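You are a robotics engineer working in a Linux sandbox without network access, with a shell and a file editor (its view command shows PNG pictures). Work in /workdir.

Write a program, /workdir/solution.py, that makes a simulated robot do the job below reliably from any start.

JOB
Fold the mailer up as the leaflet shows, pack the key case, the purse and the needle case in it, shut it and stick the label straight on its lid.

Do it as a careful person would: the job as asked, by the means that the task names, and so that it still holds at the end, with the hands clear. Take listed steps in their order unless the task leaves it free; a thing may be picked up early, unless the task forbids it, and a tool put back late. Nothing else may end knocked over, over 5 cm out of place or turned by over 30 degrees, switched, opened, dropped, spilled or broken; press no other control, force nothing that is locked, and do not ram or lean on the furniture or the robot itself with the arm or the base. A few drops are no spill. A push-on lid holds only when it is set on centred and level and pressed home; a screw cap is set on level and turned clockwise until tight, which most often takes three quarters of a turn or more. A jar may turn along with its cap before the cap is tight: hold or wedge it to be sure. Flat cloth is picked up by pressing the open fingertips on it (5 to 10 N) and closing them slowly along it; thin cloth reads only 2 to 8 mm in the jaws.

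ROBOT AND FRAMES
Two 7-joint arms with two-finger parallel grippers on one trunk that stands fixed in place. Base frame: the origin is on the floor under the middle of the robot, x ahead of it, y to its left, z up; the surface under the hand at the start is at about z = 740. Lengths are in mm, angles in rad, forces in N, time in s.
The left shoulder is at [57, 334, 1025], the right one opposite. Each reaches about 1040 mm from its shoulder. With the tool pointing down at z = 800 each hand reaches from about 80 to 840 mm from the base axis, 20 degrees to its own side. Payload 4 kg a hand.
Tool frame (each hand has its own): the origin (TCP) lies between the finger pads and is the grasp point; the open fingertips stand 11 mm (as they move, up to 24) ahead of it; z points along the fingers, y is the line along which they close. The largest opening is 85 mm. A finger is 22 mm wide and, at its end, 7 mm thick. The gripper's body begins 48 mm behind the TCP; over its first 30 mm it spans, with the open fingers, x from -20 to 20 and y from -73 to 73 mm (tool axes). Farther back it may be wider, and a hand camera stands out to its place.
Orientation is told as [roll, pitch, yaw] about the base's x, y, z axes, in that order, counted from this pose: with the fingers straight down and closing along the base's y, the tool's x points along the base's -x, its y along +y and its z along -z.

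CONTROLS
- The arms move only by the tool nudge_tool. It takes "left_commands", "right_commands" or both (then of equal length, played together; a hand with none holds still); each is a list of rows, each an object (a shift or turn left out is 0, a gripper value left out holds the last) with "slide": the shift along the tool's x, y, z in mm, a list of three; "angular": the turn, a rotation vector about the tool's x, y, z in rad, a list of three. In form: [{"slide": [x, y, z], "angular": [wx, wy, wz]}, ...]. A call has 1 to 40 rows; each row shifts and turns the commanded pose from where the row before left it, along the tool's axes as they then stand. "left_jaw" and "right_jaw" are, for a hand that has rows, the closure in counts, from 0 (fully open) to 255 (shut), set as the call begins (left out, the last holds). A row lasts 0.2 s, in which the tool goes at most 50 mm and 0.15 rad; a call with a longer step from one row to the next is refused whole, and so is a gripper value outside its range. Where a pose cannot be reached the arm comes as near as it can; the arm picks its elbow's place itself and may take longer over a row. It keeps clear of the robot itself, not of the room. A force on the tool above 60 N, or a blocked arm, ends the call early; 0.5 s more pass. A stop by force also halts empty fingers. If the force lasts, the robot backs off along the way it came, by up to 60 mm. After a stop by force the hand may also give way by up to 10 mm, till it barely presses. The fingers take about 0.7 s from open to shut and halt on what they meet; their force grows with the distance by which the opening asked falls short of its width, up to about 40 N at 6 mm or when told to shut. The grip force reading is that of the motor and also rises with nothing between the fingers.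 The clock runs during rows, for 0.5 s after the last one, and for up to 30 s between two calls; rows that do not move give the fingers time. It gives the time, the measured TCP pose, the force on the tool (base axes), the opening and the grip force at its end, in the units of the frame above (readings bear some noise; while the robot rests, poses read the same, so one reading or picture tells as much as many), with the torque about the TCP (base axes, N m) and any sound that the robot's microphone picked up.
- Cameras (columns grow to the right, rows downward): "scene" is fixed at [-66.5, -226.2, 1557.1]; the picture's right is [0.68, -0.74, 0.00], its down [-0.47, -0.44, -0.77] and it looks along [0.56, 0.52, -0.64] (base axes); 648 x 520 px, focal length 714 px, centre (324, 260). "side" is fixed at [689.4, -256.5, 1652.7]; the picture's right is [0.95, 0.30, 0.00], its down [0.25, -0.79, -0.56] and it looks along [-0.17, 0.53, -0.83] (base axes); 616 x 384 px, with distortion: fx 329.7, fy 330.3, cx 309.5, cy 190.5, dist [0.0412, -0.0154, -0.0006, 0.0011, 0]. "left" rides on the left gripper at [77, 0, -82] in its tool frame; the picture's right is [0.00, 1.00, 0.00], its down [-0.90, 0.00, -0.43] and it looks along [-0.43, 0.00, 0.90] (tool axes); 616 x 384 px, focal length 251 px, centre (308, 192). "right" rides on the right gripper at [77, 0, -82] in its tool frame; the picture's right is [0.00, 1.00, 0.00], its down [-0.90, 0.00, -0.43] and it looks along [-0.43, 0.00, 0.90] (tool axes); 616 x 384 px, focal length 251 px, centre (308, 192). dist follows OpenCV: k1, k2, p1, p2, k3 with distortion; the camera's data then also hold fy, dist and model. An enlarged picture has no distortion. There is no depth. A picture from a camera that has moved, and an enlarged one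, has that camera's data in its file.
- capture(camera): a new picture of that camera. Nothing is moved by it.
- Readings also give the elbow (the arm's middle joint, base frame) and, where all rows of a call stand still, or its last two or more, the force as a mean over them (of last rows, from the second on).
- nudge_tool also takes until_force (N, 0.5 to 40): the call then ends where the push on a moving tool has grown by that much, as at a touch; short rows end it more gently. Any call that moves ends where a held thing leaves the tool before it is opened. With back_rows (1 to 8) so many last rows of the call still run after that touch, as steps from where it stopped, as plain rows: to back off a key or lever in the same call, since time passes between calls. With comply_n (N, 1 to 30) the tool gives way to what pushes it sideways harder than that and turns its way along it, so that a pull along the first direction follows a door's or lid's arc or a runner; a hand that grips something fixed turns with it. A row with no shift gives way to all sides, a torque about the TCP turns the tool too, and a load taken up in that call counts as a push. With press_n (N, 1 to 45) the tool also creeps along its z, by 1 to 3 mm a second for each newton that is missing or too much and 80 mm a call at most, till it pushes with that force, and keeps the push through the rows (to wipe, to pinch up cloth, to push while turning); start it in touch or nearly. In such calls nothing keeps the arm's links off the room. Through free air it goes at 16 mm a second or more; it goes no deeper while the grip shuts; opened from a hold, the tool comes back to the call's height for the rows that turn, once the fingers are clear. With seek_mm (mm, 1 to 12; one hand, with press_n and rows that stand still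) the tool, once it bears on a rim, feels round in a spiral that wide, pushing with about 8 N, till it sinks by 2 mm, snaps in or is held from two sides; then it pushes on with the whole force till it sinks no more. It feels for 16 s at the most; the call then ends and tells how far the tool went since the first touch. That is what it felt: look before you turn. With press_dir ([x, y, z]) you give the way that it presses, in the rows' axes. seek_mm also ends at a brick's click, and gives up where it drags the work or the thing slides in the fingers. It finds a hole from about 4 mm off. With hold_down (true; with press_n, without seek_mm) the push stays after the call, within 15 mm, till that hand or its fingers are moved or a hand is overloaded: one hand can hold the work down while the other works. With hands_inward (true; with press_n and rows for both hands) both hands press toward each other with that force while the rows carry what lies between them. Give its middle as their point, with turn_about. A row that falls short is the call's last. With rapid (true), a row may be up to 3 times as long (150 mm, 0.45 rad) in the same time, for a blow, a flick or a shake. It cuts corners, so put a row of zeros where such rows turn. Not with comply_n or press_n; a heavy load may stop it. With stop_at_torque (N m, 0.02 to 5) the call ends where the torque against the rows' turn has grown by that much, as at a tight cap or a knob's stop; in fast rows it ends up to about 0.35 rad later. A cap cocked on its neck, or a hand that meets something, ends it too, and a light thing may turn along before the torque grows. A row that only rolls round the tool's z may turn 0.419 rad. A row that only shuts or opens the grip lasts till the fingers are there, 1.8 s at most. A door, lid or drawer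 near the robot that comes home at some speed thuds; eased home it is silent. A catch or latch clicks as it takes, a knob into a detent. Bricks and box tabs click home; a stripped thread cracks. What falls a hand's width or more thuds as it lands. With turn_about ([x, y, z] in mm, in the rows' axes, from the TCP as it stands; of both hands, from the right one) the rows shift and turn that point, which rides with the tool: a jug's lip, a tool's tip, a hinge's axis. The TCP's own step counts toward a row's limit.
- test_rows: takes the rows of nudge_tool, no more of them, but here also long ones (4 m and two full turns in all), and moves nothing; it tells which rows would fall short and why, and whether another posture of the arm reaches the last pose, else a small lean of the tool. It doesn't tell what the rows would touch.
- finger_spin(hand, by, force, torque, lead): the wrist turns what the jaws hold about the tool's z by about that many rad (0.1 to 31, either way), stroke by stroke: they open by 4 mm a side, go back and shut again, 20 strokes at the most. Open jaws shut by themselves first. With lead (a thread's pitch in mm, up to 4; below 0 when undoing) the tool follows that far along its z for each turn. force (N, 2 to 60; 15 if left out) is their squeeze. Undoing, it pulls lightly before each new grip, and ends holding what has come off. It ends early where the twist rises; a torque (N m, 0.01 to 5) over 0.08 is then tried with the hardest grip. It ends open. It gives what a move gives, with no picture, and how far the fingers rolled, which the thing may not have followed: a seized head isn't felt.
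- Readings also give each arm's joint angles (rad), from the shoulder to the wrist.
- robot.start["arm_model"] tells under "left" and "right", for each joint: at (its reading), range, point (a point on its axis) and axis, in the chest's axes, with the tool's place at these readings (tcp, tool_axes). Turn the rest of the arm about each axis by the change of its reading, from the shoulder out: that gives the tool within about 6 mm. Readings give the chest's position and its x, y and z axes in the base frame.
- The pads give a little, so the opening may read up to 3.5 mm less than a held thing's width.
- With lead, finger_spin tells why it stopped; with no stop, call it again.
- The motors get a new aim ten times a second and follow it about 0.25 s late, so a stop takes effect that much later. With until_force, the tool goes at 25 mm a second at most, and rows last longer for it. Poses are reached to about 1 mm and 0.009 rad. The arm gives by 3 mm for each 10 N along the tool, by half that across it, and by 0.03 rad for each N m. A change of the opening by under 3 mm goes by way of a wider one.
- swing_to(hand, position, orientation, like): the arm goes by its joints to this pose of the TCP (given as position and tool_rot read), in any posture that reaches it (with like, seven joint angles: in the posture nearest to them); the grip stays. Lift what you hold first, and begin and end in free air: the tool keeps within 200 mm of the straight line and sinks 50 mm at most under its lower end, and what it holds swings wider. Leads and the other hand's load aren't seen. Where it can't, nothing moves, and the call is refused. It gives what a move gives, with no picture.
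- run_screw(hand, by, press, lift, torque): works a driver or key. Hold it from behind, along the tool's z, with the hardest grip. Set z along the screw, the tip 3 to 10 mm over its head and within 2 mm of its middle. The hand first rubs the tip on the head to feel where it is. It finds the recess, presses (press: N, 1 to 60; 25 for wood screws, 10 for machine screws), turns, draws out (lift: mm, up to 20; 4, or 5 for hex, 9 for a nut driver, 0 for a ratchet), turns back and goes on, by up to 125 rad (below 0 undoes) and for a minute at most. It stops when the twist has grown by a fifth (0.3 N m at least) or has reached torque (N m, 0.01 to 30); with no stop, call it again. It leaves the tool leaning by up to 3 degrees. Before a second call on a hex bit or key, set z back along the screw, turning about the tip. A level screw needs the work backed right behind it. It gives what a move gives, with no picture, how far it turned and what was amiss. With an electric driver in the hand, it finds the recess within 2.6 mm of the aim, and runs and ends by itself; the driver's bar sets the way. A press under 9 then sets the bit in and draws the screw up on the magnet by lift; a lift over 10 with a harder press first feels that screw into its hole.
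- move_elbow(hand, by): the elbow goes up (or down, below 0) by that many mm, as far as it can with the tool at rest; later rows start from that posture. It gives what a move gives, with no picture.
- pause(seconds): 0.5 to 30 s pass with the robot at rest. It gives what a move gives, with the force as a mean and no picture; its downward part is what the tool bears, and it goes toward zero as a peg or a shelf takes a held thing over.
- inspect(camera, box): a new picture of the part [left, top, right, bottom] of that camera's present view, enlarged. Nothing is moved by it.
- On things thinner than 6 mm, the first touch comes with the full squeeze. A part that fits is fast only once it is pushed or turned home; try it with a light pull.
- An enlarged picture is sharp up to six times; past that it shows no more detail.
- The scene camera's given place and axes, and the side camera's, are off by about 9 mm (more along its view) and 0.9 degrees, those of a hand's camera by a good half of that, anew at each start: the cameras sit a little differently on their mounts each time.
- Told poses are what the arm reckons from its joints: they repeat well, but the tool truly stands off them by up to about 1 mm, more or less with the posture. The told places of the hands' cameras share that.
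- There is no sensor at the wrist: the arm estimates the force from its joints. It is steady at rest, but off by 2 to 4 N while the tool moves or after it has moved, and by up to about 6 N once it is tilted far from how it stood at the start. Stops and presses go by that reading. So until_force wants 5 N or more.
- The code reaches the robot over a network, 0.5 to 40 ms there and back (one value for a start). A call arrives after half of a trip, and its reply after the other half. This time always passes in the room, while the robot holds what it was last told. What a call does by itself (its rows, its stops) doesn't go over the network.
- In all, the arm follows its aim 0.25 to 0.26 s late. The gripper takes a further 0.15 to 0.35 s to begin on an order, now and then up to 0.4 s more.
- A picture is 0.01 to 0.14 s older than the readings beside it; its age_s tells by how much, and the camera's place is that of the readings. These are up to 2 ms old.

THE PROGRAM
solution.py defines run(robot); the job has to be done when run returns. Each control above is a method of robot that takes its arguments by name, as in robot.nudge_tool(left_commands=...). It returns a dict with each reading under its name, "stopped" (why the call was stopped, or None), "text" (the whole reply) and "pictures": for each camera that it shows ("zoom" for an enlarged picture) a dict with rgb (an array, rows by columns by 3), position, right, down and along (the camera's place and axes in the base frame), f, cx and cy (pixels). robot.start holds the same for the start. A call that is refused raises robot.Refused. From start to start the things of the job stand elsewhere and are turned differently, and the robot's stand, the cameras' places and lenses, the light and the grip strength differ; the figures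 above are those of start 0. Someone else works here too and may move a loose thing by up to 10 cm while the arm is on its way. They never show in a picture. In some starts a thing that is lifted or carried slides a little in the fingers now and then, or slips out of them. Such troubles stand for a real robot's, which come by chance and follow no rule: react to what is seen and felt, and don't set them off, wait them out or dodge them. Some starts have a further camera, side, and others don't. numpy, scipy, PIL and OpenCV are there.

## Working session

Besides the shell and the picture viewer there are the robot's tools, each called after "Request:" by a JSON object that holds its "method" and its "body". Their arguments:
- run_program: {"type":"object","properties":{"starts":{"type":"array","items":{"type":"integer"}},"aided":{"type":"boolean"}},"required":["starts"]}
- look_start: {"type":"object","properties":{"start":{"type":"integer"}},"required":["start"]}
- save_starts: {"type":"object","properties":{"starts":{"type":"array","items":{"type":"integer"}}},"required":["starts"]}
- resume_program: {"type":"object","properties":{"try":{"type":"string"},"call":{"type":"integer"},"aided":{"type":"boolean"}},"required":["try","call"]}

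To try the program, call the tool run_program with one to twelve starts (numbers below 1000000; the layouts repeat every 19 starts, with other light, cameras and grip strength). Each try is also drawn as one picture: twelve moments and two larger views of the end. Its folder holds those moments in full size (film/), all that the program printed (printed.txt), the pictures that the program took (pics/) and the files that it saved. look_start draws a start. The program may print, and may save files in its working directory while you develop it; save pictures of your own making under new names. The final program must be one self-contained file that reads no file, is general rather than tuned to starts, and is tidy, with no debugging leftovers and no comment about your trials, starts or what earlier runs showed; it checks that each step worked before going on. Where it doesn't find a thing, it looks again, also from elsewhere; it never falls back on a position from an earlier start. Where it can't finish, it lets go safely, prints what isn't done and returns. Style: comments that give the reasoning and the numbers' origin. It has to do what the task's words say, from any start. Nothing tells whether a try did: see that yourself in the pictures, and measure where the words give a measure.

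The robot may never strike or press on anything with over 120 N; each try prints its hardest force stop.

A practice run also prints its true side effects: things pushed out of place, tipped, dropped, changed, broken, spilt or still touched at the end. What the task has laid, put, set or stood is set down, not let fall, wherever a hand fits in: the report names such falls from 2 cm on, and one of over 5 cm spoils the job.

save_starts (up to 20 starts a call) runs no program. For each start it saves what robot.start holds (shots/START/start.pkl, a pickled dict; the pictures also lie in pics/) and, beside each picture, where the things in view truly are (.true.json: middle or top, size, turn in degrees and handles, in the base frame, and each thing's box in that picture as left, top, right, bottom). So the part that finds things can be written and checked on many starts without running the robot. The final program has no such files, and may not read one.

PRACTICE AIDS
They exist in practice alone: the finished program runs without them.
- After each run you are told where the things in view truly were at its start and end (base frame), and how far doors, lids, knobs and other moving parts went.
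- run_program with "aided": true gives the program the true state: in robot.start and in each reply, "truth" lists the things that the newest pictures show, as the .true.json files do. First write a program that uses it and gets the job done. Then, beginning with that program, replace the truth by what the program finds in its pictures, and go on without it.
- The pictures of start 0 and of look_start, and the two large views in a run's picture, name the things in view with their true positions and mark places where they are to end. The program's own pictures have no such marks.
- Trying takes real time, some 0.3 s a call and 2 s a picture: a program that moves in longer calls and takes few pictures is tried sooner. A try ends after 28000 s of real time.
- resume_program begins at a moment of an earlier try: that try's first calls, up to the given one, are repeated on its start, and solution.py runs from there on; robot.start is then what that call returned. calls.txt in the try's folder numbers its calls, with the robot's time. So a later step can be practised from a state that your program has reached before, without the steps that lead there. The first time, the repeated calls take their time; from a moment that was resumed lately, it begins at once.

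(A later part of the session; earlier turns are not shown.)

Request:
{"method": "run_program", "body": {"starts": [0,12,3,14,17,7,16,10], "aided": true}}

```text
start 0: the program ran to its end; ended at 104 s after 63 calls; force stops 1, the hardest at 60 N; side effects: none; picture: runs/065_start0/film.png
truly, at the start (base frame, mm): mailer middle [414.0, 255.0, 741.0], turned -94.0 degrees; key case middle [347.0, 651.0, 748.0], turned -139.0 degrees; mailer inside top [418.0, 254.0, 743.0], turned -94.0 degrees; purse middle [629.0, 473.0, 749.0], turned 101.0 degrees; needle case middle [630.0, 591.0, 748.0], turned -43.0 degrees; label middle [679.0, -31.0, 815.0], turned -53.0 degrees; mailer right inner wall middle [401.0, 47.0, 741.0], turned to 0.0 degrees (shut 90.0, open 0.0); mailer right wall top middle [403.0, 84.0, 741.0], turned to 0.0 degrees (shut 90.0, open 0.0); mailer right outer wall middle [405.0, 122.0, 741.0], turned to 0.0 degrees (shut 90.0, open 0.0); mailer right front ear middle [312.0, 138.0, 741.0], turned to -0.0 degrees (shut 90.0, open 0.0); mailer right back ear middle [501.0, 126.0, 741.0], turned to 0.0 degrees (shut 90.0, open 0.0); mailer left inner wall middle [427.0, 462.0, 741.0], turned to 0.0 degrees (shut 90.0, open 0.0); mailer left wall top middle [424.0, 425.0, 741.0], turned to 0.0 degrees (shut 90.0, open 0.0); mailer front wall middle [318.0, 261.0, 741.0], turned to 0.0 degrees (shut 90.0, open 0.0); mailer right lid wing middle [597.0, 130.0, 741.0], turned to 0.0 degrees (shut 90.0, open 0.0); mailer back wall middle [510.0, 249.0, 741.0], turned to -0.0 degrees (shut 90.0, open 0.0)
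truly, at the end (base frame, mm): mailer middle [453.0, 263.0, 741.0], turned -95.0 degrees; key case middle [347.0, 651.0, 748.0], turned -139.0 degrees; mailer inside top [457.0, 263.0, 743.0], turned -95.0 degrees; purse middle [515.0, 652.0, 749.0], turned 103.0 degrees; needle case middle [630.0, 591.0, 748.0], turned -43.0 degrees; label middle [679.0, -31.0, 815.0], turned -53.0 degrees; mailer back wall middle [549.0, 255.0, 741.0], turned to -0.0 degrees (shut 90.0, open 0.0); mailer front wall middle [358.0, 271.0, 744.0], turned to 3.7 degrees (shut 90.0, open 0.0); mailer right outer wall middle [442.0, 131.0, 742.0], turned to 0.0 degrees (shut 90.0, open 0.0); mailer right back ear middle [537.0, 133.0, 742.0], turned to 0.0 degrees (shut 90.0, open 0.0); mailer right wall top middle [438.0, 93.0, 742.0], turned to 0.3 degrees (shut 90.0, open 0.0); mailer left front ear middle [370.0, 393.0, 744.0], turned to 0.1 degrees (shut 90.0, open 0.0); mailer right front ear middle [348.0, 149.0, 744.0], turned to 0.0 degrees (shut 90.0, open 0.0); mailer lid middle [643.0, 246.0, 742.0], turned to 0.0 degrees (shut 90.0, open 0.0); mailer right inner wall middle [435.0, 56.0, 742.0], turned to -0.0 degrees (shut 90.0, open 0.0); mailer left outer wall middle [465.0, 396.0, 742.0], turned to 0.0 degrees (shut 90.0, open 0.0)
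truly, parts that move: mailer right inner wall turns from 90 (shut) to 0 (open) degrees: 0 at the start, 0 to 0 on the way, -0 at the end; mailer right wall top turns from 90 (shut) to 0 (open) degrees: 0 at the start, 0 to 0.5 on the way, 0.3 at the end; mailer right outer wall turns from 90 (shut) to 0 (open) degrees: 0 at the start, 0 to 0.5 on the way, 0 at the end; mailer right front ear turns from 90 (shut) to 0 (open) degrees: -0 at the start, -0 to -0 on the way, 0 at the end; mailer right back ear turns from 90 (shut) to 0 (open) degrees: 0 at the start, 0 to 0 on the way, 0 at the end; mailer left inner wall turns from 90 (shut) to 0 (open) degrees: 0 at the start, 0 to 0 on the way, -0 at the end; mailer left wall top turns from 90 (shut) to 0 (open) degrees: 0 at the start, 0 to 0.7 on the way, 0.7 at the end; mailer front wall turns from 90 (shut) to 0 (open) degrees: 0 at the start, 0 to 7.5 on the way, 3.7 at the end
FAILED in front_wall a move was stopped: stopped in row 10 (right hand): the force on the tool passed its limit at 60 N (the readin

start 12: the program ran to its end; ended at 610 s after 332 calls; force stops 0; side effects: none; picture: runs/065_start12/film.png
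truly, at the start (base frame, mm): mailer middle [516.0, 251.0, 741.0], turned -89.0 degrees; key case middle [454.0, 633.0, 748.0], turned 70.0 degrees; mailer inside top [520.0, 251.0, 743.0], turned -89.0 degrees; purse middle [682.0, 603.0, 749.0], turned 159.0 degrees; needle case middle [645.0, 478.0, 748.0], turned 106.0 degrees; label middle [651.0, 0.0, 815.0], turned -75.0 degrees; mailer right front ear middle [425.0, 126.0, 741.0], turned to -0.0 degrees (shut 90.0, open 0.0); mailer left inner wall middle [511.0, 459.0, 741.0], turned to 0.0 degrees (shut 90.0, open 0.0); mailer right wall top middle [521.0, 80.0, 741.0], turned to 0.0 degrees (shut 90.0, open 0.0); mailer right inner wall middle [521.0, 43.0, 741.0], turned to 0.0 degrees (shut 90.0, open 0.0); mailer right outer wall middle [520.0, 118.0, 741.0], turned to 0.0 degrees (shut 90.0, open 0.0); mailer left wall top middle [512.0, 421.0, 741.0], turned to 0.0 degrees (shut 90.0, open 0.0); mailer front wall middle [421.0, 248.0, 741.0], turned to 0.0 degrees (shut 90.0, open 0.0); mailer left outer wall middle [513.0, 384.0, 741.0], turned to 0.0 degrees (shut 90.0, open 0.0); mailer left front ear middle [419.0, 371.0, 741.0], turned to -0.0 degrees (shut 90.0, open 0.0); mailer left back ear middle [608.0, 375.0, 741.0], turned to 0.0 degrees (shut 90.0, open 0.0)
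truly, at the end (base frame, mm): mailer middle [502.0, 250.0, 741.0], turned -90.0 degrees; key case middle [508.0, 250.0, 751.0], turned 1.0 degrees; mailer inside top [506.0, 250.0, 743.0], turned -90.0 degrees; purse middle [510.0, 250.0, 769.0], turned 179.0 degrees; needle case middle [507.0, 249.0, 786.0], turned 1.0 degrees; label middle [651.0, 0.0, 815.0], turned -75.0 degrees; mailer right lid wing middle [573.0, 137.0, 871.0], turned to 0.3 degrees (shut 90.0, open 0.0); mailer tuck flap middle [574.0, 250.0, 961.0], turned to 9.4 degrees (shut 90.0, open 0.0); mailer left lid wing middle [572.0, 363.0, 871.0], turned to 0.2 degrees (shut 90.0, open 0.0); mailer lid middle [573.0, 250.0, 870.0], turned to -0.1 degrees (shut 90.0, open 0.0); mailer right wall top middle [503.0, 154.0, 811.0], turned to 90.1 degrees (shut 90.0, open 0.0); mailer right back ear middle [539.0, 155.0, 777.0], turned to 89.5 degrees (shut 90.0, open 0.0); mailer left wall top middle [501.0, 345.0, 810.0], turned to 92.3 degrees (shut 90.0, open 0.0); mailer right outer wall middle [503.0, 151.0, 776.0], turned to 89.6 degrees (shut 90.0, open 0.0); mailer right inner wall middle [503.0, 158.0, 777.0], turned to 89.3 degrees (shut 90.0, open 0.0); mailer left back ear middle [537.0, 345.0, 777.0], turned to 89.5 degrees (shut 90.0, open 0.0)
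truly, parts that move: mailer right front ear turns from 90 (shut) to 0 (open) degrees: -0 at the start, -18.3 to 149.2 on the way, 89.5 at the end; mailer left inner wall turns from 90 (shut) to 0 (open) degrees: 0 at the start, -0.1 to 138.5 on the way, 87.1 at the end; mailer right wall top turns from 90 (shut) to 0 (open) degrees: 0 at the start, -0.6 to 94.2 on the way, 90.1 at the end; mailer right inner wall turns from 90 (shut) to 0 (open) degrees: 0 at the start, 0 to 138.2 on the way, 89.3 at the end; mailer right outer wall turns from 90 (shut) to 0 (open) degrees: 0 at the start, -0.1 to 90.4 on the way, 89.6 at the end; mailer left wall top turns from 90 (shut) to 0 (open) degrees: 0 at the start, -0.9 to 93.8 on the way, 92.3 at the end; mailer front wall turns from 90 (shut) to 0 (open) degrees: 0 at the start, 0 to 143.1 on the way, 85.8 at the end; mailer left outer wall turns from 90 (shut) to 0 (open) degrees: 0 at the start, -0.1 to 90.4 on the way, 89.6 at the end
FAILED in wings a move was stopped: out of reach

start 3: the program ran to its end; ended at 95 s after 54 calls; force stops 0; side effects: none; picture: runs/065_start3/film.png
truly, at the start (base frame, mm): mailer middle [409.0, 266.0, 741.0], turned -97.0 degrees; key case middle [376.0, 573.0, 748.0], turned 154.0 degrees; mailer inside top [412.0, 265.0, 743.0], turned -97.0 degrees; purse middle [564.0, 605.0, 749.0], turned 5.0 degrees; needle case middle [296.0, 469.0, 748.0], turned 178.0 degrees; label middle [575.0, 5.0, 815.0], turned -78.0 degrees; mailer right inner wall middle [383.0, 59.0, 741.0], turned to 0.0 degrees (shut 90.0, open 0.0); mailer right wall top middle [388.0, 96.0, 741.0], turned to 0.0 degrees (shut 90.0, open 0.0); mailer right outer wall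 middle [392.0, 134.0, 741.0], turned to 0.0 degrees (shut 90.0, open 0.0); mailer right front ear middle [300.0, 156.0, 741.0], turned to -0.0 degrees (shut 90.0, open 0.0); mailer right back ear middle [487.0, 133.0, 741.0], turned to 0.0 degrees (shut 90.0, open 0.0); mailer left inner wall middle [434.0, 472.0, 741.0], turned to 0.0 degrees (shut 90.0, open 0.0); leather gusset middle [493.0, -153.0, 805.0], turned -90.0 degrees; mailer front wall middle [314.0, 278.0, 741.0], turned to 0.0 degrees (shut 90.0, open 0.0); mailer left wall top middle [429.0, 435.0, 741.0], turned to 0.0 degrees (shut 90.0, open 0.0); label feeder middle [611.0, 12.0, 777.0], turned -78.0 degrees
truly, at the end (base frame, mm): mailer middle [409.0, 266.0, 741.0], turned -97.0 degrees; key case middle [396.0, 665.0, 748.0], turned 154.0 degrees; mailer inside top [412.0, 265.0, 743.0], turned -97.0 degrees; purse middle [531.0, 651.0, 749.0], turned 4.0 degrees; needle case middle [327.0, 518.0, 748.0], turned -170.0 degrees; label middle [575.0, 5.0, 815.0], turned -78.0 degrees; mailer left front ear middle [330.0, 399.0, 741.0], turned to -0.0 degrees (shut 90.0, open 0.0); leather gusset middle [493.0, -153.0, 805.0], turned -90.0 degrees; mailer left inner wall middle [434.0, 472.0, 741.0], turned to 0.0 degrees (shut 90.0, open 0.0); mailer left wall top middle [429.0, 435.0, 741.0], turned to 0.0 degrees (shut 90.0, open 0.0); mailer left outer wall middle [425.0, 398.0, 741.0], turned to 0.0 degrees (shut 90.0, open 0.0); pocket wall middle [434.0, -205.0, 805.0], turned -90.0 degrees; plain wall middle [545.0, -205.0, 805.0], turned -90.0 degrees; leather gusset middle [493.0, -257.0, 805.0], turned -90.0 degrees; label feeder middle [611.0, 12.0, 777.0], turned -78.0 degrees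; mailer front wall middle [314.0, 278.0, 741.0], turned to 0.0 degrees (shut 90.0, open 0.0)
truly, parts that move: mailer right inner wall turns from 90 (shut) to 0 (open) degrees: 0 at the start, 0 to 0 on the way, 0 at the end; mailer right wall top turns from 90 (shut) to 0 (open) degrees: 0 at the start, 0 to 0 on the way, 0 at the end; mailer right outer wall turns from 90 (shut) to 0 (open) degrees: 0 at the start, 0 to 0 on the way, 0 at the end; mailer right front ear turns from 90 (shut) to 0 (open) degrees: -0 at the start, -0 to -0 on the way, -0 at the end; mailer right back ear turns from 90 (shut) to 0 (open) degrees: 0 at the start, 0 to 0 on the way, 0 at the end; mailer left inner wall turns from 90 (shut) to 0 (open) degrees: 0 at the start, 0 to 0 on the way, 0 at the end; mailer front wall turns from 90 (shut) to 0 (open) degrees: 0 at the start, 0 to 0 on the way, 0 at the end; mailer left wall top turns from 90 (shut) to 0 (open) degrees: 0 at the start, 0 to 0 on the way, 0 at the end
FAILED in make_room a move was stopped: out of reach

start 14: the program ran to its end; ended at 30 s after 21 calls; force stops 0; side effects: none; picture: runs/065_start14/film.png
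truly, at the start (base frame, mm): mailer middle [477.0, 252.0, 741.0], turned -118.0 degrees; key case middle [366.0, 452.0, 748.0], turned 36.0 degrees; mailer inside top [481.0, 250.0, 743.0], turned -118.0 degrees; purse middle [617.0, 588.0, 749.0], turned -35.0 degrees; needle case middle [513.0, 540.0, 748.0], turned -33.0 degrees; label middle [602.0, -50.0, 815.0], turned -90.0 degrees; mailer right inner wall middle [380.0, 68.0, 741.0], turned to 0.0 degrees (shut 90.0, open 0.0); mailer right wall top middle [398.0, 101.0, 741.0], turned to 0.0 degrees (shut 90.0, open 0.0); mailer right outer wall middle [415.0, 134.0, 741.0], turned to 0.0 degrees (shut 90.0, open 0.0); mailer right front ear middle [336.0, 188.0, 741.0], turned to -0.0 degrees (shut 90.0, open 0.0); mailer right back ear middle [504.0, 100.0, 741.0], turned to 0.0 degrees (shut 90.0, open 0.0); mailer right lid wing middle [594.0, 64.0, 741.0], turned to 0.0 degrees (shut 90.0, open 0.0); mailer front wall middle [392.0, 297.0, 741.0], turned to 0.0 degrees (shut 90.0, open 0.0); mailer back wall middle [562.0, 208.0, 741.0], turned to -0.0 degrees (shut 90.0, open 0.0); mailer left front ear middle [450.0, 405.0, 741.0], turned to -0.0 degrees (shut 90.0, open 0.0); mailer left inner wall middle [574.0, 437.0, 741.0], turned to 0.0 degrees (shut 90.0, open 0.0)
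truly, at the end (base frame, mm): mailer middle [477.0, 252.0, 741.0], turned -118.0 degrees; key case middle [366.0, 452.0, 748.0], turned 36.0 degrees; mailer inside top [481.0, 250.0, 743.0], turned -118.0 degrees; purse middle [617.0, 588.0, 749.0], turned -35.0 degrees; needle case middle [513.0, 540.0, 748.0], turned -33.0 degrees; label middle [602.0, -50.0, 815.0], turned -90.0 degrees; mailer left front ear middle [450.0, 405.0, 741.0], turned to -0.0 degrees (shut 90.0, open 0.0); mailer front wall middle [392.0, 297.0, 741.0], turned to 0.0 degrees (shut 90.0, open 0.0); mailer left outer wall middle [539.0, 370.0, 741.0], turned to 0.0 degrees (shut 90.0, open 0.0); mailer left wall top middle [556.0, 404.0, 741.0], turned to 0.0 degrees (shut 90.0, open 0.0); leather gusset middle [593.0, -203.0, 805.0], turned -90.0 degrees; pocket wall middle [534.0, -255.0, 805.0], turned -90.0 degrees; mailer left inner wall middle [574.0, 437.0, 741.0], turned to 0.0 degrees (shut 90.0, open 0.0); label feeder middle [639.0, -50.0, 777.0], turned -90.0 degrees; mailer right front ear middle [336.0, 188.0, 741.0], turned to -0.0 degrees (shut 90.0, open 0.0); mailer right inner wall middle [380.0, 68.0, 741.0], turned to 0.0 degrees (shut 90.0, open 0.0)
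truly, parts that move: mailer right inner wall turns from 90 (shut) to 0 (open) degrees: 0 at the start, 0 to 0 on the way, 0 at the end; mailer right wall top turns from 90 (shut) to 0 (open) degrees: 0 at the start, 0 to 0 on the way, 0 at the end; mailer right outer wall turns from 90 (shut) to 0 (open) degrees: 0 at the start, 0 to 0 on the way, 0 at the end; mailer right front ear turns from 90 (shut) to 0 (open) degrees: -0 at the start, -0 to -0 on the way, -0 at the end; mailer right back ear turns from 90 (shut) to 0 (open) degrees: 0 at the start, 0 to 0 on the way, 0 at the end; mailer right lid wing turns from 90 (shut) to 0 (open) degrees: 0 at the start, 0 to 0 on the way, 0 at the end; mailer front wall turns from 90 (shut) to 0 (open) degrees: 0 at the start, 0 to 0 on the way, 0 at the end; mailer back wall turns from 90 (shut) to 0 (open) degrees: -0 at the start, -0 to -0 on the way, -0 at the end
FAILED in make_room a move was stopped: out of reach

start 17: the program ran to its end; ended at 271 s after 161 calls; force stops 0; side effects: none; picture: runs/065_start17/film.png
truly, at the start (base frame, mm): mailer middle [446.0, 377.0, 741.0], turned -64.0 degrees; key case middle [597.0, 661.0, 748.0], turned 165.0 degrees; mailer inside top [450.0, 378.0, 743.0], turned -64.0 degrees; purse middle [318.0, 679.0, 749.0], turned -95.0 degrees; needle case middle [421.0, 746.0, 748.0], turned 82.0 degrees; label middle [606.0, 61.0, 815.0], turned -65.0 degrees; mailer left back ear middle [477.0, 528.0, 741.0], turned to 0.0 degrees (shut 90.0, open 0.0); mailer left lid wing middle [568.0, 562.0, 741.0], turned to 0.0 degrees (shut 90.0, open 0.0); mailer left wall top middle [371.0, 530.0, 741.0], turned to 0.0 degrees (shut 90.0,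 open 0.0); mailer left outer wall middle [388.0, 496.0, 741.0], turned to 0.0 degrees (shut 90.0, open 0.0); mailer left inner wall middle [354.0, 563.0, 741.0], turned to 0.0 degrees (shut 90.0, open 0.0); mailer back wall middle [533.0, 419.0, 741.0], turned to -0.0 degrees (shut 90.0, open 0.0); mailer lid middle [617.0, 461.0, 741.0], turned to -0.0 degrees (shut 90.0, open 0.0); leather gusset middle [543.0, -103.0, 805.0], turned -90.0 degrees; pocket wall middle [484.0, -155.0, 805.0], turned -90.0 degrees; mailer left front ear middle [307.0, 445.0, 741.0], turned to -0.0 degrees (shut 90.0, open 0.0)
truly, at the end (base frame, mm): mailer middle [426.0, 359.0, 742.0], turned -102.0 degrees; key case middle [597.0, 661.0, 748.0], turned 165.0 degrees; mailer inside top [430.0, 358.0, 743.0], turned -102.0 degrees; purse middle [318.0, 679.0, 749.0], turned -95.0 degrees; needle case middle [421.0, 746.0, 748.0], turned 82.0 degrees; label middle [606.0, 61.0, 815.0], turned -65.0 degrees; mailer lid middle [612.0, 319.0, 742.0], turned to 0.2 degrees (shut 90.0, open 0.0); mailer back wall middle [520.0, 339.0, 742.0], turned to -0.0 degrees (shut 90.0, open 0.0); mailer tuck flap middle [690.0, 302.0, 766.0], turned to 49.4 degrees (shut 90.0, open 0.0); mailer right lid wing middle [589.0, 208.0, 742.0], turned to 0.4 degrees (shut 90.0, open 0.0); mailer right back ear middle [493.0, 219.0, 742.0], turned to 0.2 degrees (shut 90.0, open 0.0); mailer left lid wing middle [636.0, 429.0, 742.0], turned to 0.3 degrees (shut 90.0, open 0.0); mailer left back ear middle [544.0, 459.0, 742.0], turned to 0.3 degrees (shut 90.0, open 0.0); mailer right outer wall middle [398.0, 229.0, 742.0], turned to -0.0 degrees (shut 90.0, open 0.0); mailer front wall middle [362.0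, 372.0, 776.0], turned to 83.4 degrees (shut 90.0, open 0.0); label feeder middle [639.0, 77.0, 777.0], turned -65.0 degrees
truly, parts that move: mailer left back ear turns from 90 (shut) to 0 (open) degrees: 0 at the start, 0 to 0.3 on the way, 0.3 at the end; mailer left lid wing turns from 90 (shut) to 0 (open) degrees: 0 at the start, 0 to 0.3 on the way, 0.3 at the end; mailer left wall top turns from 90 (shut) to 0 (open) degrees: 0 at the start, 0 to 0.8 on the way, 0.5 at the end; mailer left outer wall turns from 90 (shut) to 0 (open) degrees: 0 at the start, 0 to 0.3 on the way, -0 at the end; mailer left inner wall turns from 90 (shut) to 0 (open) degrees: 0 at the start, 0 to 0 on the way, -0 at the end; mailer back wall turns from 90 (shut) to 0 (open) degrees: -0 at the start, -0.1 to 0.2 on the way, -0 at the end; mailer lid turns from 90 (shut) to 0 (open) degrees: -0 at the start, -0.1 to 0.9 on the way, 0.2 at the end; mailer left front ear turns from 90 (shut) to 0 (open) degrees: -0 at the start, -14.9 to 0.1 on the way, -0.7 at the end
FAILED in back_wall a move was stopped: out of reach

start 7: the program ran to its end; ended at 280 s after 155 calls; force stops 0; side effects: none; picture: runs/065_start7/film.png
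truly, at the start (base frame, mm): mailer middle [446.0, 264.0, 741.0], turned 30.0 degrees; key case middle [495.0, 624.0, 748.0], turned -154.0 degrees; mailer inside top [444.0, 267.0, 743.0], turned 30.0 degrees; purse middle [650.0, 711.0, 749.0], turned 152.0 degrees; needle case middle [645.0, 597.0, 748.0], turned -52.0 degrees; label middle [583.0, -4.0, 815.0], turned -73.0 degrees; mailer left front ear middle [388.0, 120.0, 741.0], turned to -0.0 degrees (shut 90.0, open 0.0); mailer left wall top middle [298.0, 178.0, 741.0], turned to -0.0 degrees (shut 90.0, open 0.0); mailer left inner wall middle [266.0, 160.0, 741.0], turned to -0.0 degrees (shut 90.0, open 0.0); mailer left outer wall middle [331.0, 197.0, 741.0], turned to -0.0 degrees (shut 90.0, open 0.0); mailer front wall middle [494.0, 181.0, 741.0], turned to 0.0 degrees (shut 90.0, open 0.0); mailer right lid wing middle [449.0, 485.0, 741.0], turned to 0.0 degrees (shut 90.0, open 0.0); label feeder middle [618.0, 6.0, 777.0], turned -73.0 degrees; top frame middle [415.0, -205.0, 761.0], turned -90.0 degrees; leather gusset middle [593.0, -153.0, 805.0], turned -90.0 degrees; mailer tuck flap middle [306.0, 507.0, 741.0], turned to -0.0 degrees (shut 90.0, open 0.0)
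truly, at the end (base frame, mm): mailer middle [433.0, 338.0, 742.0], turned -95.0 degrees; key case middle [500.0, 666.0, 748.0], turned -154.0 degrees; mailer inside top [437.0, 338.0, 743.0], turned -95.0 degrees; purse middle [650.0, 711.0, 749.0], turned 152.0 degrees; needle case middle [486.0, 770.0, 748.0], turned -50.0 degrees; label middle [583.0, -4.0, 815.0], turned -73.0 degrees; mailer lid middle [622.0, 322.0, 742.0], turned to 0.4 degrees (shut 90.0, open 0.0); mailer tuck flap middle [702.0, 315.0, 766.0], turned to 49.1 degrees (shut 90.0, open 0.0); mailer back wall middle [528.0, 330.0, 741.0], turned to 0.0 degrees (shut 90.0, open 0.0); mailer right lid wing middle [613.0, 210.0, 742.0], turned to 0.4 degrees (shut 90.0, open 0.0); mailer right back ear middle [517.0, 208.0, 742.0], turned to 0.2 degrees (shut 90.0, open 0.0); mailer left lid wing middle [632.0, 434.0, 742.0], turned to 0.7 degrees (shut 90.0, open 0.0); mailer left back ear middle [537.0, 452.0, 742.0], turned to 0.3 degrees (shut 90.0, open 0.0); mailer front wall middle [367.0, 344.0, 775.0], turned to 83.0 degrees (shut 90.0, open 0.0); mailer right outer wall middle [421.0, 206.0, 742.0], turned to 0.0 degrees (shut 90.0, open 0.0); mailer right front ear middle [357.0, 221.0, 774.0], turned to -0.6 degrees (shut 90.0, open 0.0)
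truly, parts that move: mailer left front ear turns from 90 (shut) to 0 (open) degrees: -0 at the start, -13.6 to 0.3 on the way, -0.6 at the end; mailer left wall top turns from 90 (shut) to 0 (open) degrees: -0 at the start, -0 to 0.7 on the way, 0.4 at the end; mailer left inner wall turns from 90 (shut) to 0 (open) degrees: -0 at the start, -0 to -0 on the way, -0 at the end; mailer left outer wall turns from 90 (shut) to 0 (open) degrees: -0 at the start, -0 to 0.3 on the way, -0 at the end; mailer front wall turns from 90 (shut) to 0 (open) degrees: 0 at the start, 0 to 141.5 on the way, 83 at the end; mailer right lid wing turns from 90 (shut) to 0 (open) degrees: 0 at the start, 0 to 0.4 on the way, 0.4 at the end; mailer tuck flap turns from 90 (shut) to 0 (open) degrees: -0 at the start, -0 to 89.2 on the way, 49.1 at the end; mailer lid turns from 90 (shut) to 0 (open) degrees: -0 at the start, -0.1 to 0.6 on the way, 0.4 at the end
FAILED in back_wall a move was stopped: out of reach

start 16: the program ran to its end; ended at 265 s after 157 calls; force stops 0; side effects: none; picture: runs/065_start16/film.png
truly, at the start (base frame, mm): mailer middle [610.0, 221.0, 741.0], turned -86.0 degrees; key case middle [655.0, 575.0, 748.0], turned 21.0 degrees; mailer inside top [614.0, 221.0, 743.0], turned -86.0 degrees; purse middle [731.0, 476.0, 749.0], turned 156.0 degrees; needle case middle [458.0, 526.0, 748.0], turned 121.0 degrees; label middle [769.0, -1.0, 815.0], turned -91.0 degrees; mailer right front ear middle [525.0, 92.0, 741.0], turned to -0.0 degrees (shut 90.0, open 0.0); lid middle [80.0, 650.0, 1093.0], turned 0.0 degrees; button tin middle [80.0, 650.0, 1017.0], turned 0.0 degrees; mailer front wall middle [515.0, 214.0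, 741.0], turned to 0.0 degrees (shut 90.0, open 0.0); mailer left inner wall middle [595.0, 428.0, 741.0], turned to 0.0 degrees (shut 90.0, open 0.0); mailer right wall top middle [623.0, 50.0, 741.0], turned to 0.0 degrees (shut 90.0, open 0.0); mailer right outer wall middle [620.0, 88.0, 741.0], turned to 0.0 degrees (shut 90.0, open 0.0); mailer right inner wall middle [626.0, 13.0, 741.0], turned to 0.0 degrees (shut 90.0, open 0.0); mailer left front ear middle [507.0, 336.0, 741.0], turned to -0.0 degrees (shut 90.0, open 0.0); mailer left wall top middle [598.0, 391.0, 741.0], turned to 0.0 degrees (shut 90.0, open 0.0)
truly, at the end (base frame, mm): mailer middle [468.0, 232.0, 742.0], turned -103.0 degrees; key case middle [681.0, 590.0, 748.0], turned 21.0 degrees; mailer inside top [471.0, 231.0, 743.0], turned -103.0 degrees; purse middle [731.0, 476.0, 749.0], turned 156.0 degrees; needle case middle [516.0, 559.0, 748.0], turned 120.0 degrees; label middle [769.0, -1.0, 815.0], turned -91.0 degrees; mailer tuck flap middle [740.0, 167.0, 750.0], turned to 15.9 degrees (shut 90.0, open 0.0); mailer lid middle [653.0, 188.0, 742.0], turned to 0.0 degrees (shut 90.0, open 0.0); label feeder middle [806.0, -2.0, 777.0], turned -91.0 degrees; mailer back wall middle [561.0, 210.0, 742.0], turned to -0.1 degrees (shut 90.0, open 0.0); mailer left lid wing middle [679.0, 297.0, 742.0], turned to 0.4 degrees (shut 90.0, open 0.0); mailer right lid wing middle [627.0, 78.0, 742.0], turned to 0.4 degrees (shut 90.0, open 0.0); mailer right back ear middle [531.0, 91.0, 742.0], turned to 0.2 degrees (shut 90.0, open 0.0); mailer left back ear middle [588.0, 329.0, 742.0], turned to 0.2 degrees (shut 90.0, open 0.0); mailer front wall middle [404.0, 247.0, 776.0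], turned to 83.9 degrees (shut 90.0, open 0.0); mailer right outer wall middle [437.0, 102.0, 742.0], turned to -0.0 degrees (shut 90.0, open 0.0)
truly, parts that move: mailer right front ear turns from 90 (shut) to 0 (open) degrees: -0 at the start, -18 to 0.1 on the way, -6 at the end; mailer front wall turns from 90 (shut) to 0 (open) degrees: 0 at the start, 0 to 143 on the way, 83.9 at the end; mailer left inner wall turns from 90 (shut) to 0 (open) degrees: 0 at the start, 0 to 0 on the way, -0 at the end; mailer right wall top turns from 90 (shut) to 0 (open) degrees: 0 at the start, 0 to 0.4 on the way, 0.2 at the end; mailer right outer wall turns from 90 (shut) to 0 (open) degrees: 0 at the start, 0 to 0.4 on the way, -0 at the end; mailer right inner wall turns from 90 (shut) to 0 (open) degrees: 0 at the start, 0 to 0 on the way, -0 at the end; mailer left front ear turns from 90 (shut) to 0 (open) degrees: -0 at the start, -18 to 0.1 on the way, -6 at the end; mailer left wall top turns from 90 (shut) to 0 (open) degrees: 0 at the start, 0 to 0.5 on the way, 0.3 at the end
FAILED in back_wall a move was stopped: out of reach

start 10: the program ran to its end; ended at 723 s after 375 calls; force stops 0; side effects: none; picture: runs/065_start10/film.png
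truly, at the start (base frame, mm): mailer middle [451.0, 184.0, 741.0], turned -98.0 degrees; key case middle [347.0, 659.0, 748.0], turned 16.0 degrees; mailer inside top [455.0, 184.0, 743.0], turned -98.0 degrees; purse middle [343.0, 552.0, 749.0], turned 100.0 degrees; needle case middle [603.0, 603.0, 748.0], turned 92.0 degrees; label middle [672.0, -25.0, 815.0], turned -119.0 degrees; mailer right inner wall middle [424.0, -22.0, 741.0], turned to 0.0 degrees (shut 90.0, open 0.0); mailer right wall top middle [429.0, 15.0, 741.0], turned to 0.0 degrees (shut 90.0, open 0.0); mailer right outer wall middle [434.0, 52.0, 741.0], turned to 0.0 degrees (shut 90.0, open 0.0); mailer right front ear middle [341.0, 76.0, 741.0], turned to -0.0 degrees (shut 90.0, open 0.0); mailer right back ear middle [529.0, 50.0, 741.0], turned to 0.0 degrees (shut 90.0, open 0.0); leather gusset middle [543.0, -203.0, 805.0], turned -90.0 degrees; mailer front wall middle [357.0, 197.0, 741.0], turned to 0.0 degrees (shut 90.0, open 0.0); pocket wall middle [484.0, -255.0, 805.0], turned -90.0 degrees; top frame middle [365.0, -255.0, 761.0], turned -90.0 degrees; mailer back wall middle [547.0, 171.0, 741.0], turned to -0.0 degrees (shut 90.0, open 0.0)
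truly, at the end (base frame, mm): mailer middle [602.0, 237.0, 741.0], turned -92.0 degrees; key case middle [600.0, 237.0, 751.0], turned -2.0 degrees; purse middle [600.0, 237.0, 769.0], turned -3.0 degrees; needle case middle [607.0, 238.0, 786.0], turned -4.0 degrees; label middle [672.0, -25.0, 815.0], turned -119.0 degrees; mailer tuck flap middle [600.0, 237.0, 944.0], turned to 9.9 degrees (shut 90.0, open 0.0); mailer right lid wing middle [616.0, 146.0, 854.0], turned to 83.3 degrees (shut 90.0, open 0.0); mailer lid middle [643.0, 235.0, 864.0], turned to 29.7 degrees (shut 90.0, open 0.0); mailer right wall top middle [598.0, 142.0, 810.0], turned to 90.7 degrees (shut 90.0, open 0.0); mailer left lid wing middle [624.0, 326.0, 854.0], turned to 82.8 degrees (shut 90.0, open 0.0); mailer right outer wall middle [598.0, 138.0, 776.0], turned to 89.6 degrees (shut 90.0, open 0.0); mailer right inner wall middle [599.0, 145.0, 776.0], turned to 88.7 degrees (shut 90.0, open 0.0); mailer right back ear middle [635.0, 140.0, 777.0], turned to 89.5 degrees (shut 90.0, open 0.0); mailer right front ear middle [562.0, 143.0, 777.0], turned to 89.5 degrees (shut 90.0, open 0.0); mailer left wall top middle [606.0, 332.0, 810.0], turned to 94.0 degrees (shut 90.0, open 0.0); mailer front wall middle [538.0, 239.0, 776.0], turned to 85.2 degrees (shut 90.0, open 0.0)
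truly, parts that move: mailer right inner wall turns from 90 (shut) to 0 (open) degrees: 0 at the start, 0 to 136.6 on the way, 88.7 at the end; mailer right wall top turns from 90 (shut) to 0 (open) degrees: 0 at the start, -0.5 to 91.4 on the way, 90.7 at the end; mailer right outer wall turns from 90 (shut) to 0 (open) degrees: 0 at the start, -0.1 to 90.5 on the way, 89.6 at the end; mailer right front ear turns from 90 (shut) to 0 (open) degrees: -0 at the start, -17.3 to 147.4 on the way, 89.5 at the end; mailer right back ear turns from 90 (shut) to 0 (open) degrees: 0 at the start, -25.1 to 149.6 on the way, 89.5 at the end; mailer front wall turns from 90 (shut) to 0 (open) degrees: 0 at the start, 0 to 142.7 on the way, 85.2 at the end; mailer back wall turns from 90 (shut) to 0 (open) degrees: -0 at the start, -0.1 to 146.8 on the way, 85.8 at the end; mailer right lid wing turns from 90 (shut) to 0 (open) degrees: 0 at the start, 0 to 97.1 on the way, 83.3 at the end
FAILED in shut the flap would not fold
```

```bash
cd /workdir; for s in 10 12; do echo "=== $s"; grep -v "survey\|left the tool" runs/065_start$s/log.txt | cut -c1-175; done
```

```text
=== 10
edge 256.0 mounts [ 2.7  0.  -5.1 -0.2 -0.5 -0.4] [-0.6 -3.1 -8.8 -0.   0.8  0.1]
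== make_room #10 t11 real 23
#13 t18 make_room blank at [451 184] -98 err [-1.4 -0. ] 0.2 | 
#20 t31 picked w51.9 purse true [343.0, 552.0, 749.0] 100.0 tilt 0 err [0.  1.5] 0
#28 t42 make_room blank at [451 184] -98 err [-1.5  0.1] 0.2 | 
drag to [453. 273.] -94 B [505. 235.] C [600. 235.]
#37 t57 make_room blank at [452 258] -96 err [-0.5 -0.4] 0.0 | 
drag to [453. 273.] -94 B [505. 235.] C [600. 235.]
#46 t68 make_room blank at [452 269] -95 err [-0.8 -0.3] 0.2 | 
== front_wall #46 t68 real 130
#52 t78 front_wall look at [453 271] -95 err [-0.2  0. ] 0.5 | 
#59 t92 front_wall measure at [458 273] -96 err [-1.5  0. ] -0.0 front=13(10) | 
#66 t110 front_wall measure at [459 273] -96 err [-2.   0.7] 0.0 front=84(84) lfe=-6(-5) rfe=-5(-5) | 
== back_wall #68 t114 real 225
#74 t123 raise_lid look at [458 274] -96 err [-1.7  1.6] -0.1 | 
#82 t136 raise_lid measure at [459 275] -95 err [-2.   1.5] -0.4 flap=15(14) | 
#101 t187 raise_lid measure at [463 277] -96 err [-1.9 -2.9] -0.3 back=46(54) lid=2(1) flap=10(9) | <<< BAD
#113 t216 back_wall measure at [461 277] -95 err [-1.1 -0.3] -0.6 back=87(85) lid=-0(1) flap=9(9) | rbe 0(-10) 
== ears #116 t221 real 417
#128 t254 ear_left_back measure at [463 279] -95 err [ 0.5 -1.1] -0.1 lbe=87(86) back=82(82) | rbe 0(-10) 
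#134 t271 ear_left_front measure at [463 279] -95 err [0.3 0.1] -0.1 lfe=100(87) front=81(80) | rbe 0(-10) <<< BAD
#148 t307 ear_right_back measure at [463 279] -95 err [1.5 0.8] -0.4 rbe=84(89) back=81(80) | 
#154 t325 ear_right_front measure at [463 279] -96 err [1.9 1.1] 0.0 rfe=89(87) front=79(79) | 
== side_walls #160 t337 real 624
#165 t344 side_wall_right look at [464 279] -96 err [-0.6  0.3] -0.5 | 
#173 t359 side_wall_right measure at [464 279] -95 err [-0.8 -0.4] -0.2 ri=14(13) | 
#179 t373 side_wall_right measure at [464 279] -96 err [-1.2 -0.1] -0.2 ro=41(nan) ri=16(15) | 
   rolled   t388 o90.4 t45.9 i125.7 tab 82.9 hand [ 92.2  -1.6  32.3   0.2 -20.   89.7] F [-3.5 -2.7 -1.9] w14.4 g7 belief [-1.4  0. ] 
  lock right clamp
   p6       t390 o90.4 t52.4 i122.5 tab 86.5 hand [ 92.7   2.9  24.6   0.3 -30.3  89.9] F [ 1.6 -4.4  5. ] w13.2 g4 belief [-1.4 -0.1] 
   aimed    t392 o90.4 t59.0 i120.4 tab 91.6 hand [ 94.6   3.4  23.6  -0.1 -30.2  89.8] F [ 3.5 -4.9  4.5] w9.2 g8 belief [-1.4 -0. ] 
  #193 heard: click, click
   p45      t431 o90.4 t90.7 i89.7 tab 91.9 hand [ 94.6   4.1  12.7  -0.  -30.1  89.3] F [ 21.9 -10.8  45.1] w9.2 g10 belief [ 0.3 -0.9] click
   loose    t433 o90.5 t91.4 i88.1 tab 90.8 hand [ 91.4   4.2  12.3   2.6 -29.7  89.7] F [19.1 -8.3 44.7] w19.2 g0 belief [ 0.7 -0.8] click
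   done     t435 o89.6 t91.2 i88.2 tab 90.6 hand [ 91.9   1.6 104.6  -1.7 -30.8  89.3] F [-1.4 -2.4 -1.5] w24.4 g0 belief [-0.7 -0. ] click
  #224 REFUSED it found no way there; nothing moved
#233 t474 side_walls look at [495 248] -94 err [28.3  3.6] -2.5 | <<< BAD
#240 t480 side_wall_left look at [496 249] -94 err [-1.6  0.7] 0.1 | 
#248 t495 side_wall_left measure at [496 250] -94 err [-0.4  0.6] 0.0 li=8(12) | 
#254 t509 side_wall_left measure at [497 250] -94 err [-0.6  0.6] 0.1 lo=42(nan) li=12(14) | 
   rolled   t523 o90.4 t46.6 i125.5 tab 83.5 hand [-92.5   2.2  33.1   0.2 -20.1  90.2] F [ 3.5 -0.2 -0.4] w14.0 g6 belief [-0.6  0.8] 
  lock left bias
   p6       t527 o90.4 t54.6 i122.0 tab 88.4 hand [-93.6   5.2  21.3  -0.1 -30.2  90.2] F [ 2.7 -0.7  2.3] w12.0 g2 belief [-0.3  0.7] 
   aimed    t529 o90.4 t59.3 i120.2 tab 91.7 hand [-96.6   4.7  20.7   6.3 -30.2  87.6] F [9.1 0.1 0.4] w14.0 g6 belief [0.4 1.1] 
  #269 heard: click, click
   p45      t532 o90.0 t80.5 i99.8 tab 91.9 hand [-96.9   5.4  15.7   6.8 -30.2  87.8] F [ 9.  -8.  45.4] w16.8 g12 belief [0.7 1.1] click
   loose    t533 o89.6 t94.7 i85.1 tab 91.2 hand [-98.3   4.1  13.5   7.6 -29.3  88.1] F [ 7.8 -7.7 44.4] w20.4 g2 belief [1.1 0.8] click
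   done     t536 o89.6 t94.2 i85.2 tab 90.7 hand [-98.3   4.2 113.1  -0.5 -30.5  90.1] F [ 0.6 -1.3 -1.5] w23.9 g0 belief [0.7 1.1] click
== pack_all #282 t542 real 1071
#287 t548 pack_all look at [497 252] -94 err [0.5 1.2] 0.5 back=86(nan) lid=1(-0) | 
#295 t560 picked w47.6 key case true [347.0, 659.0, 748.0] 16.0 tilt 0 err [-1.  3.] 0
#303 t573 pack_all look at [497 252] -94 err [ 0.6 -0.2] 0.4 back=85(86) | 
packed key case [-0.1  7.3 11. ] yaw -89.41941035165416 tilt 0
#311 t587 picked w52.4 purse true [470.0, 633.0, 749.0] 100.0 tilt 0 err [-1.  1.] 2
#319 t602 pack_all look at [497 252] -94 err [ 0.9 -0.2] 0.4 back=85(86) | 
packed purse [-0.3  6.3 29. ] yaw 89.56515797666017 tilt 0
#327 t616 picked w40.0 needle case true [603.0, 603.0, 748.0] 92.0 tilt 0 err [-1.  1.] -2
#335 t630 pack_all look at [497 252] -94 err [ 0.9 -0.4] 0.4 back=85(86) | 
packed needle case [-0.3  7.5 46. ] yaw 89.5522621960495 tilt 0
== wings #336 t633 real 1213
#356 t689 wings measure at [602 236] -93 err [-1.2  1.2] 0.4 lid=34(35) back=87(nan) flap=14(9) | 
== shut #356 t689 real 1311
#360 t693 shut look at [602 236] -92 err [-1.2  1.7] -0.1 back=87(86) lid=33(35) flap=16(9) | 
#367 t714 shut measure at [602 237] -92 err [-2.1  1.9] -0.1 flap=-0(10) lid=33(31) | <<< BAD
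FAILED #367 t714 shut the flap would not fold ['shut:1479']
{'front': 85.2, 'back': 85.8, 'lid': 31.0, 'flap': 10.0, 'lo': 89.6, 'lt': 94.0, 'li': 85.2, 'lfe': 89.5, 'lbe': 89.5, 'lw': 83.6, 'ro': 90.2, 'rt': 90.8, 'ri': 88.6, 'rfe': 8
=== 12
edge 356.0 mounts [-2.3 -0.2  2.1 -0.2  0.1  0.2] [-0.1 -4.1  3.1  0.1 -0.  -0.1]
== make_room #10 t11 real 24
#13 t18 make_room blank at [517 251] -89 err [-1.1 -0.3] 0.5 | 
#20 t30 picked w40.1 needle case true [645.0, 478.0, 748.0] 106.0 tilt 0 err [0.  0.5] 0
#28 t43 make_room blank at [517 251] -89 err [-0.8 -0.2] 0.5 | 
drag to [453. 303.] -90 B [510. 235.] C [600. 235.]
#37 t59 make_room blank at [468 292] -89 err [-0.9  0.1] 0.1 | 
drag to [453. 303.] -90 B [510. 235.] C [600. 235.]
#46 t72 make_room blank at [457 300] -89 err [-1. -0.] -0.1 | 
== front_wall #46 t72 real 140
#52 t83 front_wall look at [459 302] -89 err [-2.3  1.7] -0.0 | 
#59 t96 front_wall measure at [468 304] -90 err [-2.2  0.4] 0.2 front=12(10) | 
#66 t115 front_wall measure at [468 305] -90 err [-2.1  1. ] 0.0 front=84(84) lfe=-7(-6) rfe=-7(-6) | 
== back_wall #68 t118 real 244
#74 t128 raise_lid look at [467 306] -90 err [-1.6  2.5] 0.1 | 
#82 t142 raise_lid measure at [467 306] -90 err [-2.2  2.7] -0.1 flap=16(16) | 
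#101 t191 raise_lid measure at [470 309] -90 err [-1.3  1.3] 0.4 back=51(54) lid=10(1) flap=16(10) | <<< BAD
#113 t221 back_wall measure at [470 309] -90 err [-1.4 -0.7] 0.6 back=84(84) lid=0(1) flap=10(10) | rbe 0(-8) 
== ears #116 t227 real 457
#128 t259 ear_left_back measure at [470 310] -89 err [-1.  -0.2] -0.1 lbe=86(86) back=82(82) | rbe 0(-8) 
#134 t277 ear_left_front measure at [470 311] -90 err [-0.9  0.5] 0.0 lfe=82(86) front=82(80) | rbe 0(-8) 
#148 t311 ear_right_back measure at [470 310] -90 err [-0.3  0.2] -0.1 rbe=88(88) back=80(80) | 
#154 t329 ear_right_front measure at [471 310] -90 err [-0.8  0.3] -0.1 rfe=91(88) front=80(80) | 
== side_walls #160 t341 real 674
#165 t351 side_wall_right look at [471 310] -90 err [-1.1  2.8] -0.3 | 
#173 t366 side_wall_right measure at [471 311] -90 err [-0.   1.9] 0.2 ri=16(15) | 
#179 t380 side_wall_right measure at [472 311] -90 err [-0.1  2.2] -0.2 ro=40(nan) ri=17(17) | 
   rolled   t397 o90.4 t49.4 i123.8 tab 84.6 hand [ 95.    2.5  33.2  -0.1 -20.   89.6] F [-2.  -0.6 -0.4] w16.3 g1 belief [0.1 2.4] 
  lock right bias
   p6       t402 o90.3 t53.8 i121.7 tab 87.1 hand [ 93.1   7.   18.4  -0.  -30.2  89.7] F [ 2.8 -1.5  6.5] w13.3 g2 belief [-0.1  2.4] 
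   aimed    t404 o90.4 t59.4 i120.2 tab 91.8 hand [ 97.5   7.   18.   -6.1 -30.   91.9] F [-5.7  0.5  2.2] w13.9 g5 belief [-0.1  2.4] 
   p45      t407 o90.4 t76.9 i103.4 tab 92.0 hand [ 96.7   6.6  15.1  -6.  -29.3  91.9] F [ 10.  -10.7  45.7] w15.3 g11 belief [-0.1  2.4] 
  #199 heard: click, click
   loose    t409 o90.4 t94.2 i86.1 tab 91.8 hand [ 95.8   6.5  13.   -5.4 -29.1  91.9] F [ 10.1 -10.8  45.9] w20.1 g1 belief [0.1 2.4] click
   done     t412 o89.6 t90.4 i89.0 tab 90.6 hand [ 99.4   6.1  99.2  -0.6 -30.2  90.2] F [ 2.3 -0.6 -1.8] w24.1 g0 belief [-0.2  2.5] click
#216 t434 side_walls look at [500 248] -90 err [38.2  1.4] -0.1 | <<< BAD
#223 t441 side_wall_left look at [501 249] -90 err [-0.2  1.7] 0.4 | 
#231 t456 side_wall_left measure at [502 249] -90 err [0.2 1.5] 0.5 li=11(14) | 
#237 t470 side_wall_left measure at [502 250] -90 err [0.2 0.8] 0.2 lo=43(nan) li=12(16) | 
   rolled   t489 o90.4 t48.2 i124.5 tab 84.1 hand [-92.7   1.5  32.8  -0.3 -20.1  89.5] F [ 2.5 -0.5  3.5] w13.6 g5 belief [0.4 0.7] 
  lock left clamp
   p6       t493 o90.4 t49.9 i124.5 tab 86.1 hand [-92.8   5.6  19.6  -0.7 -30.   89.5] F [ 3.  -0.2  2.2] w13.9 g6 belief [0.3 0.8] 
   aimed    t495 o90.4 t58.7 i120.9 tab 91.9 hand [-95.1   5.8  19.1  -0.3 -29.9  89.5] F [-1.4  2.2  3.5] w9.2 g16 belief [0.2 0.9] 
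  #254 heard: click, click
   p45      t498 o89.6 t85.8 i94.6 tab 91.9 hand [-95.3   6.4  15.3  -0.1 -30.7  89.9] F [-1.6 -9.4 42.7] w9.5 g17 belief [0.2 0.9] click
   loose    t499 o90.4 t93.8 i86.6 tab 91.9 hand [-93.9   5.6  13.4  -0.3 -29.7  89.5] F [ 1.2 -8.6 44.6] w19.7 g0 belief [0.2 0.9] click
   done     t502 o89.6 t92.4 i87.0 tab 90.6 hand [-94.9   4.3 113.7   0.  -30.2  90.1] F [0.3 1.4 1.9] w24.5 g0 belief [0.4 0.9] click
== pack_all #266 t507 real 1054
#271 t513 pack_all look at [501 250] -90 err [0.5 2.2] 0.4 back=85(nan) lid=2(-0) | 
#279 t526 picked w47.6 key case true [454.0, 633.0, 748.0] 70.0 tilt 0 err [1.5 2.5] 0
#287 t540 pack_all look at [502 250] -90 err [0.3 1.2] 0.6 back=84(86) | 
packed key case [-0.6  5.1 11. ] yaw -89.55172495779803 tilt 0
#295 t551 picked w52.7 purse true [682.0, 603.0, 749.0] 159.0 tilt 0 err [0.  0.5] 3
#303 t563 pack_all look at [502 250] -90 err [0.5 1.1] 0.6 back=84(86) | 
packed purse [-0.8  7.3 29. ] yaw 88.43637430095168 tilt 0
#311 t576 picked w40.1 needle case true [561.0, 634.0, 748.0] 106.0 tilt 0 err [0.5 1.5] 0
#319 t591 pack_all look at [502 250] -90 err [0.5 1. ] 0.5 back=84(86) | 
packed needle case [ 0.2  4.3 46. ] yaw -89.54348586353251 tilt 0
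== wings #320 t593 real 1198
  #325 limit right [0.69, 1.2, 0.57, 0.04, -0.61, 1.96, 0.9]
  #325 right hand out of reach, approached as far as the arm can: row 6 (row 6: joint 4 at its end (1 is at the shoulder); short by 15.0 mm and 0.0 rad)
FAILED #325 t605 wings a move was stopped: out of reach ['wings:1440', 'both:993', 'go:199']
{'front': 85.8, 'back': 85.9, 'lid': -0.1, 'flap': 9.4, 'lo': 89.6, 'lt': 92.3, 'li': 87.1, 'lfe': 89.5, 'lbe': 89.5, 'lw': 0.2, 'ro': 89.6, 'rt': 90.1, 'ri': 89.3, 'rfe': 89.
  #331 limit right [0.69, 1.19, 0.57, 0.04, -0.61, 1.95, 0.9]
  #332 limit right [0.69, 1.2, 0.57, 0.02, -0.61, 1.97, 0.89]
  #332 right hand out of reach, approached as far as the arm can: row 1 (row 1: joint 4 at its end (1 is at the shoulder); short by 9.0 mm and 0.0 rad)
```

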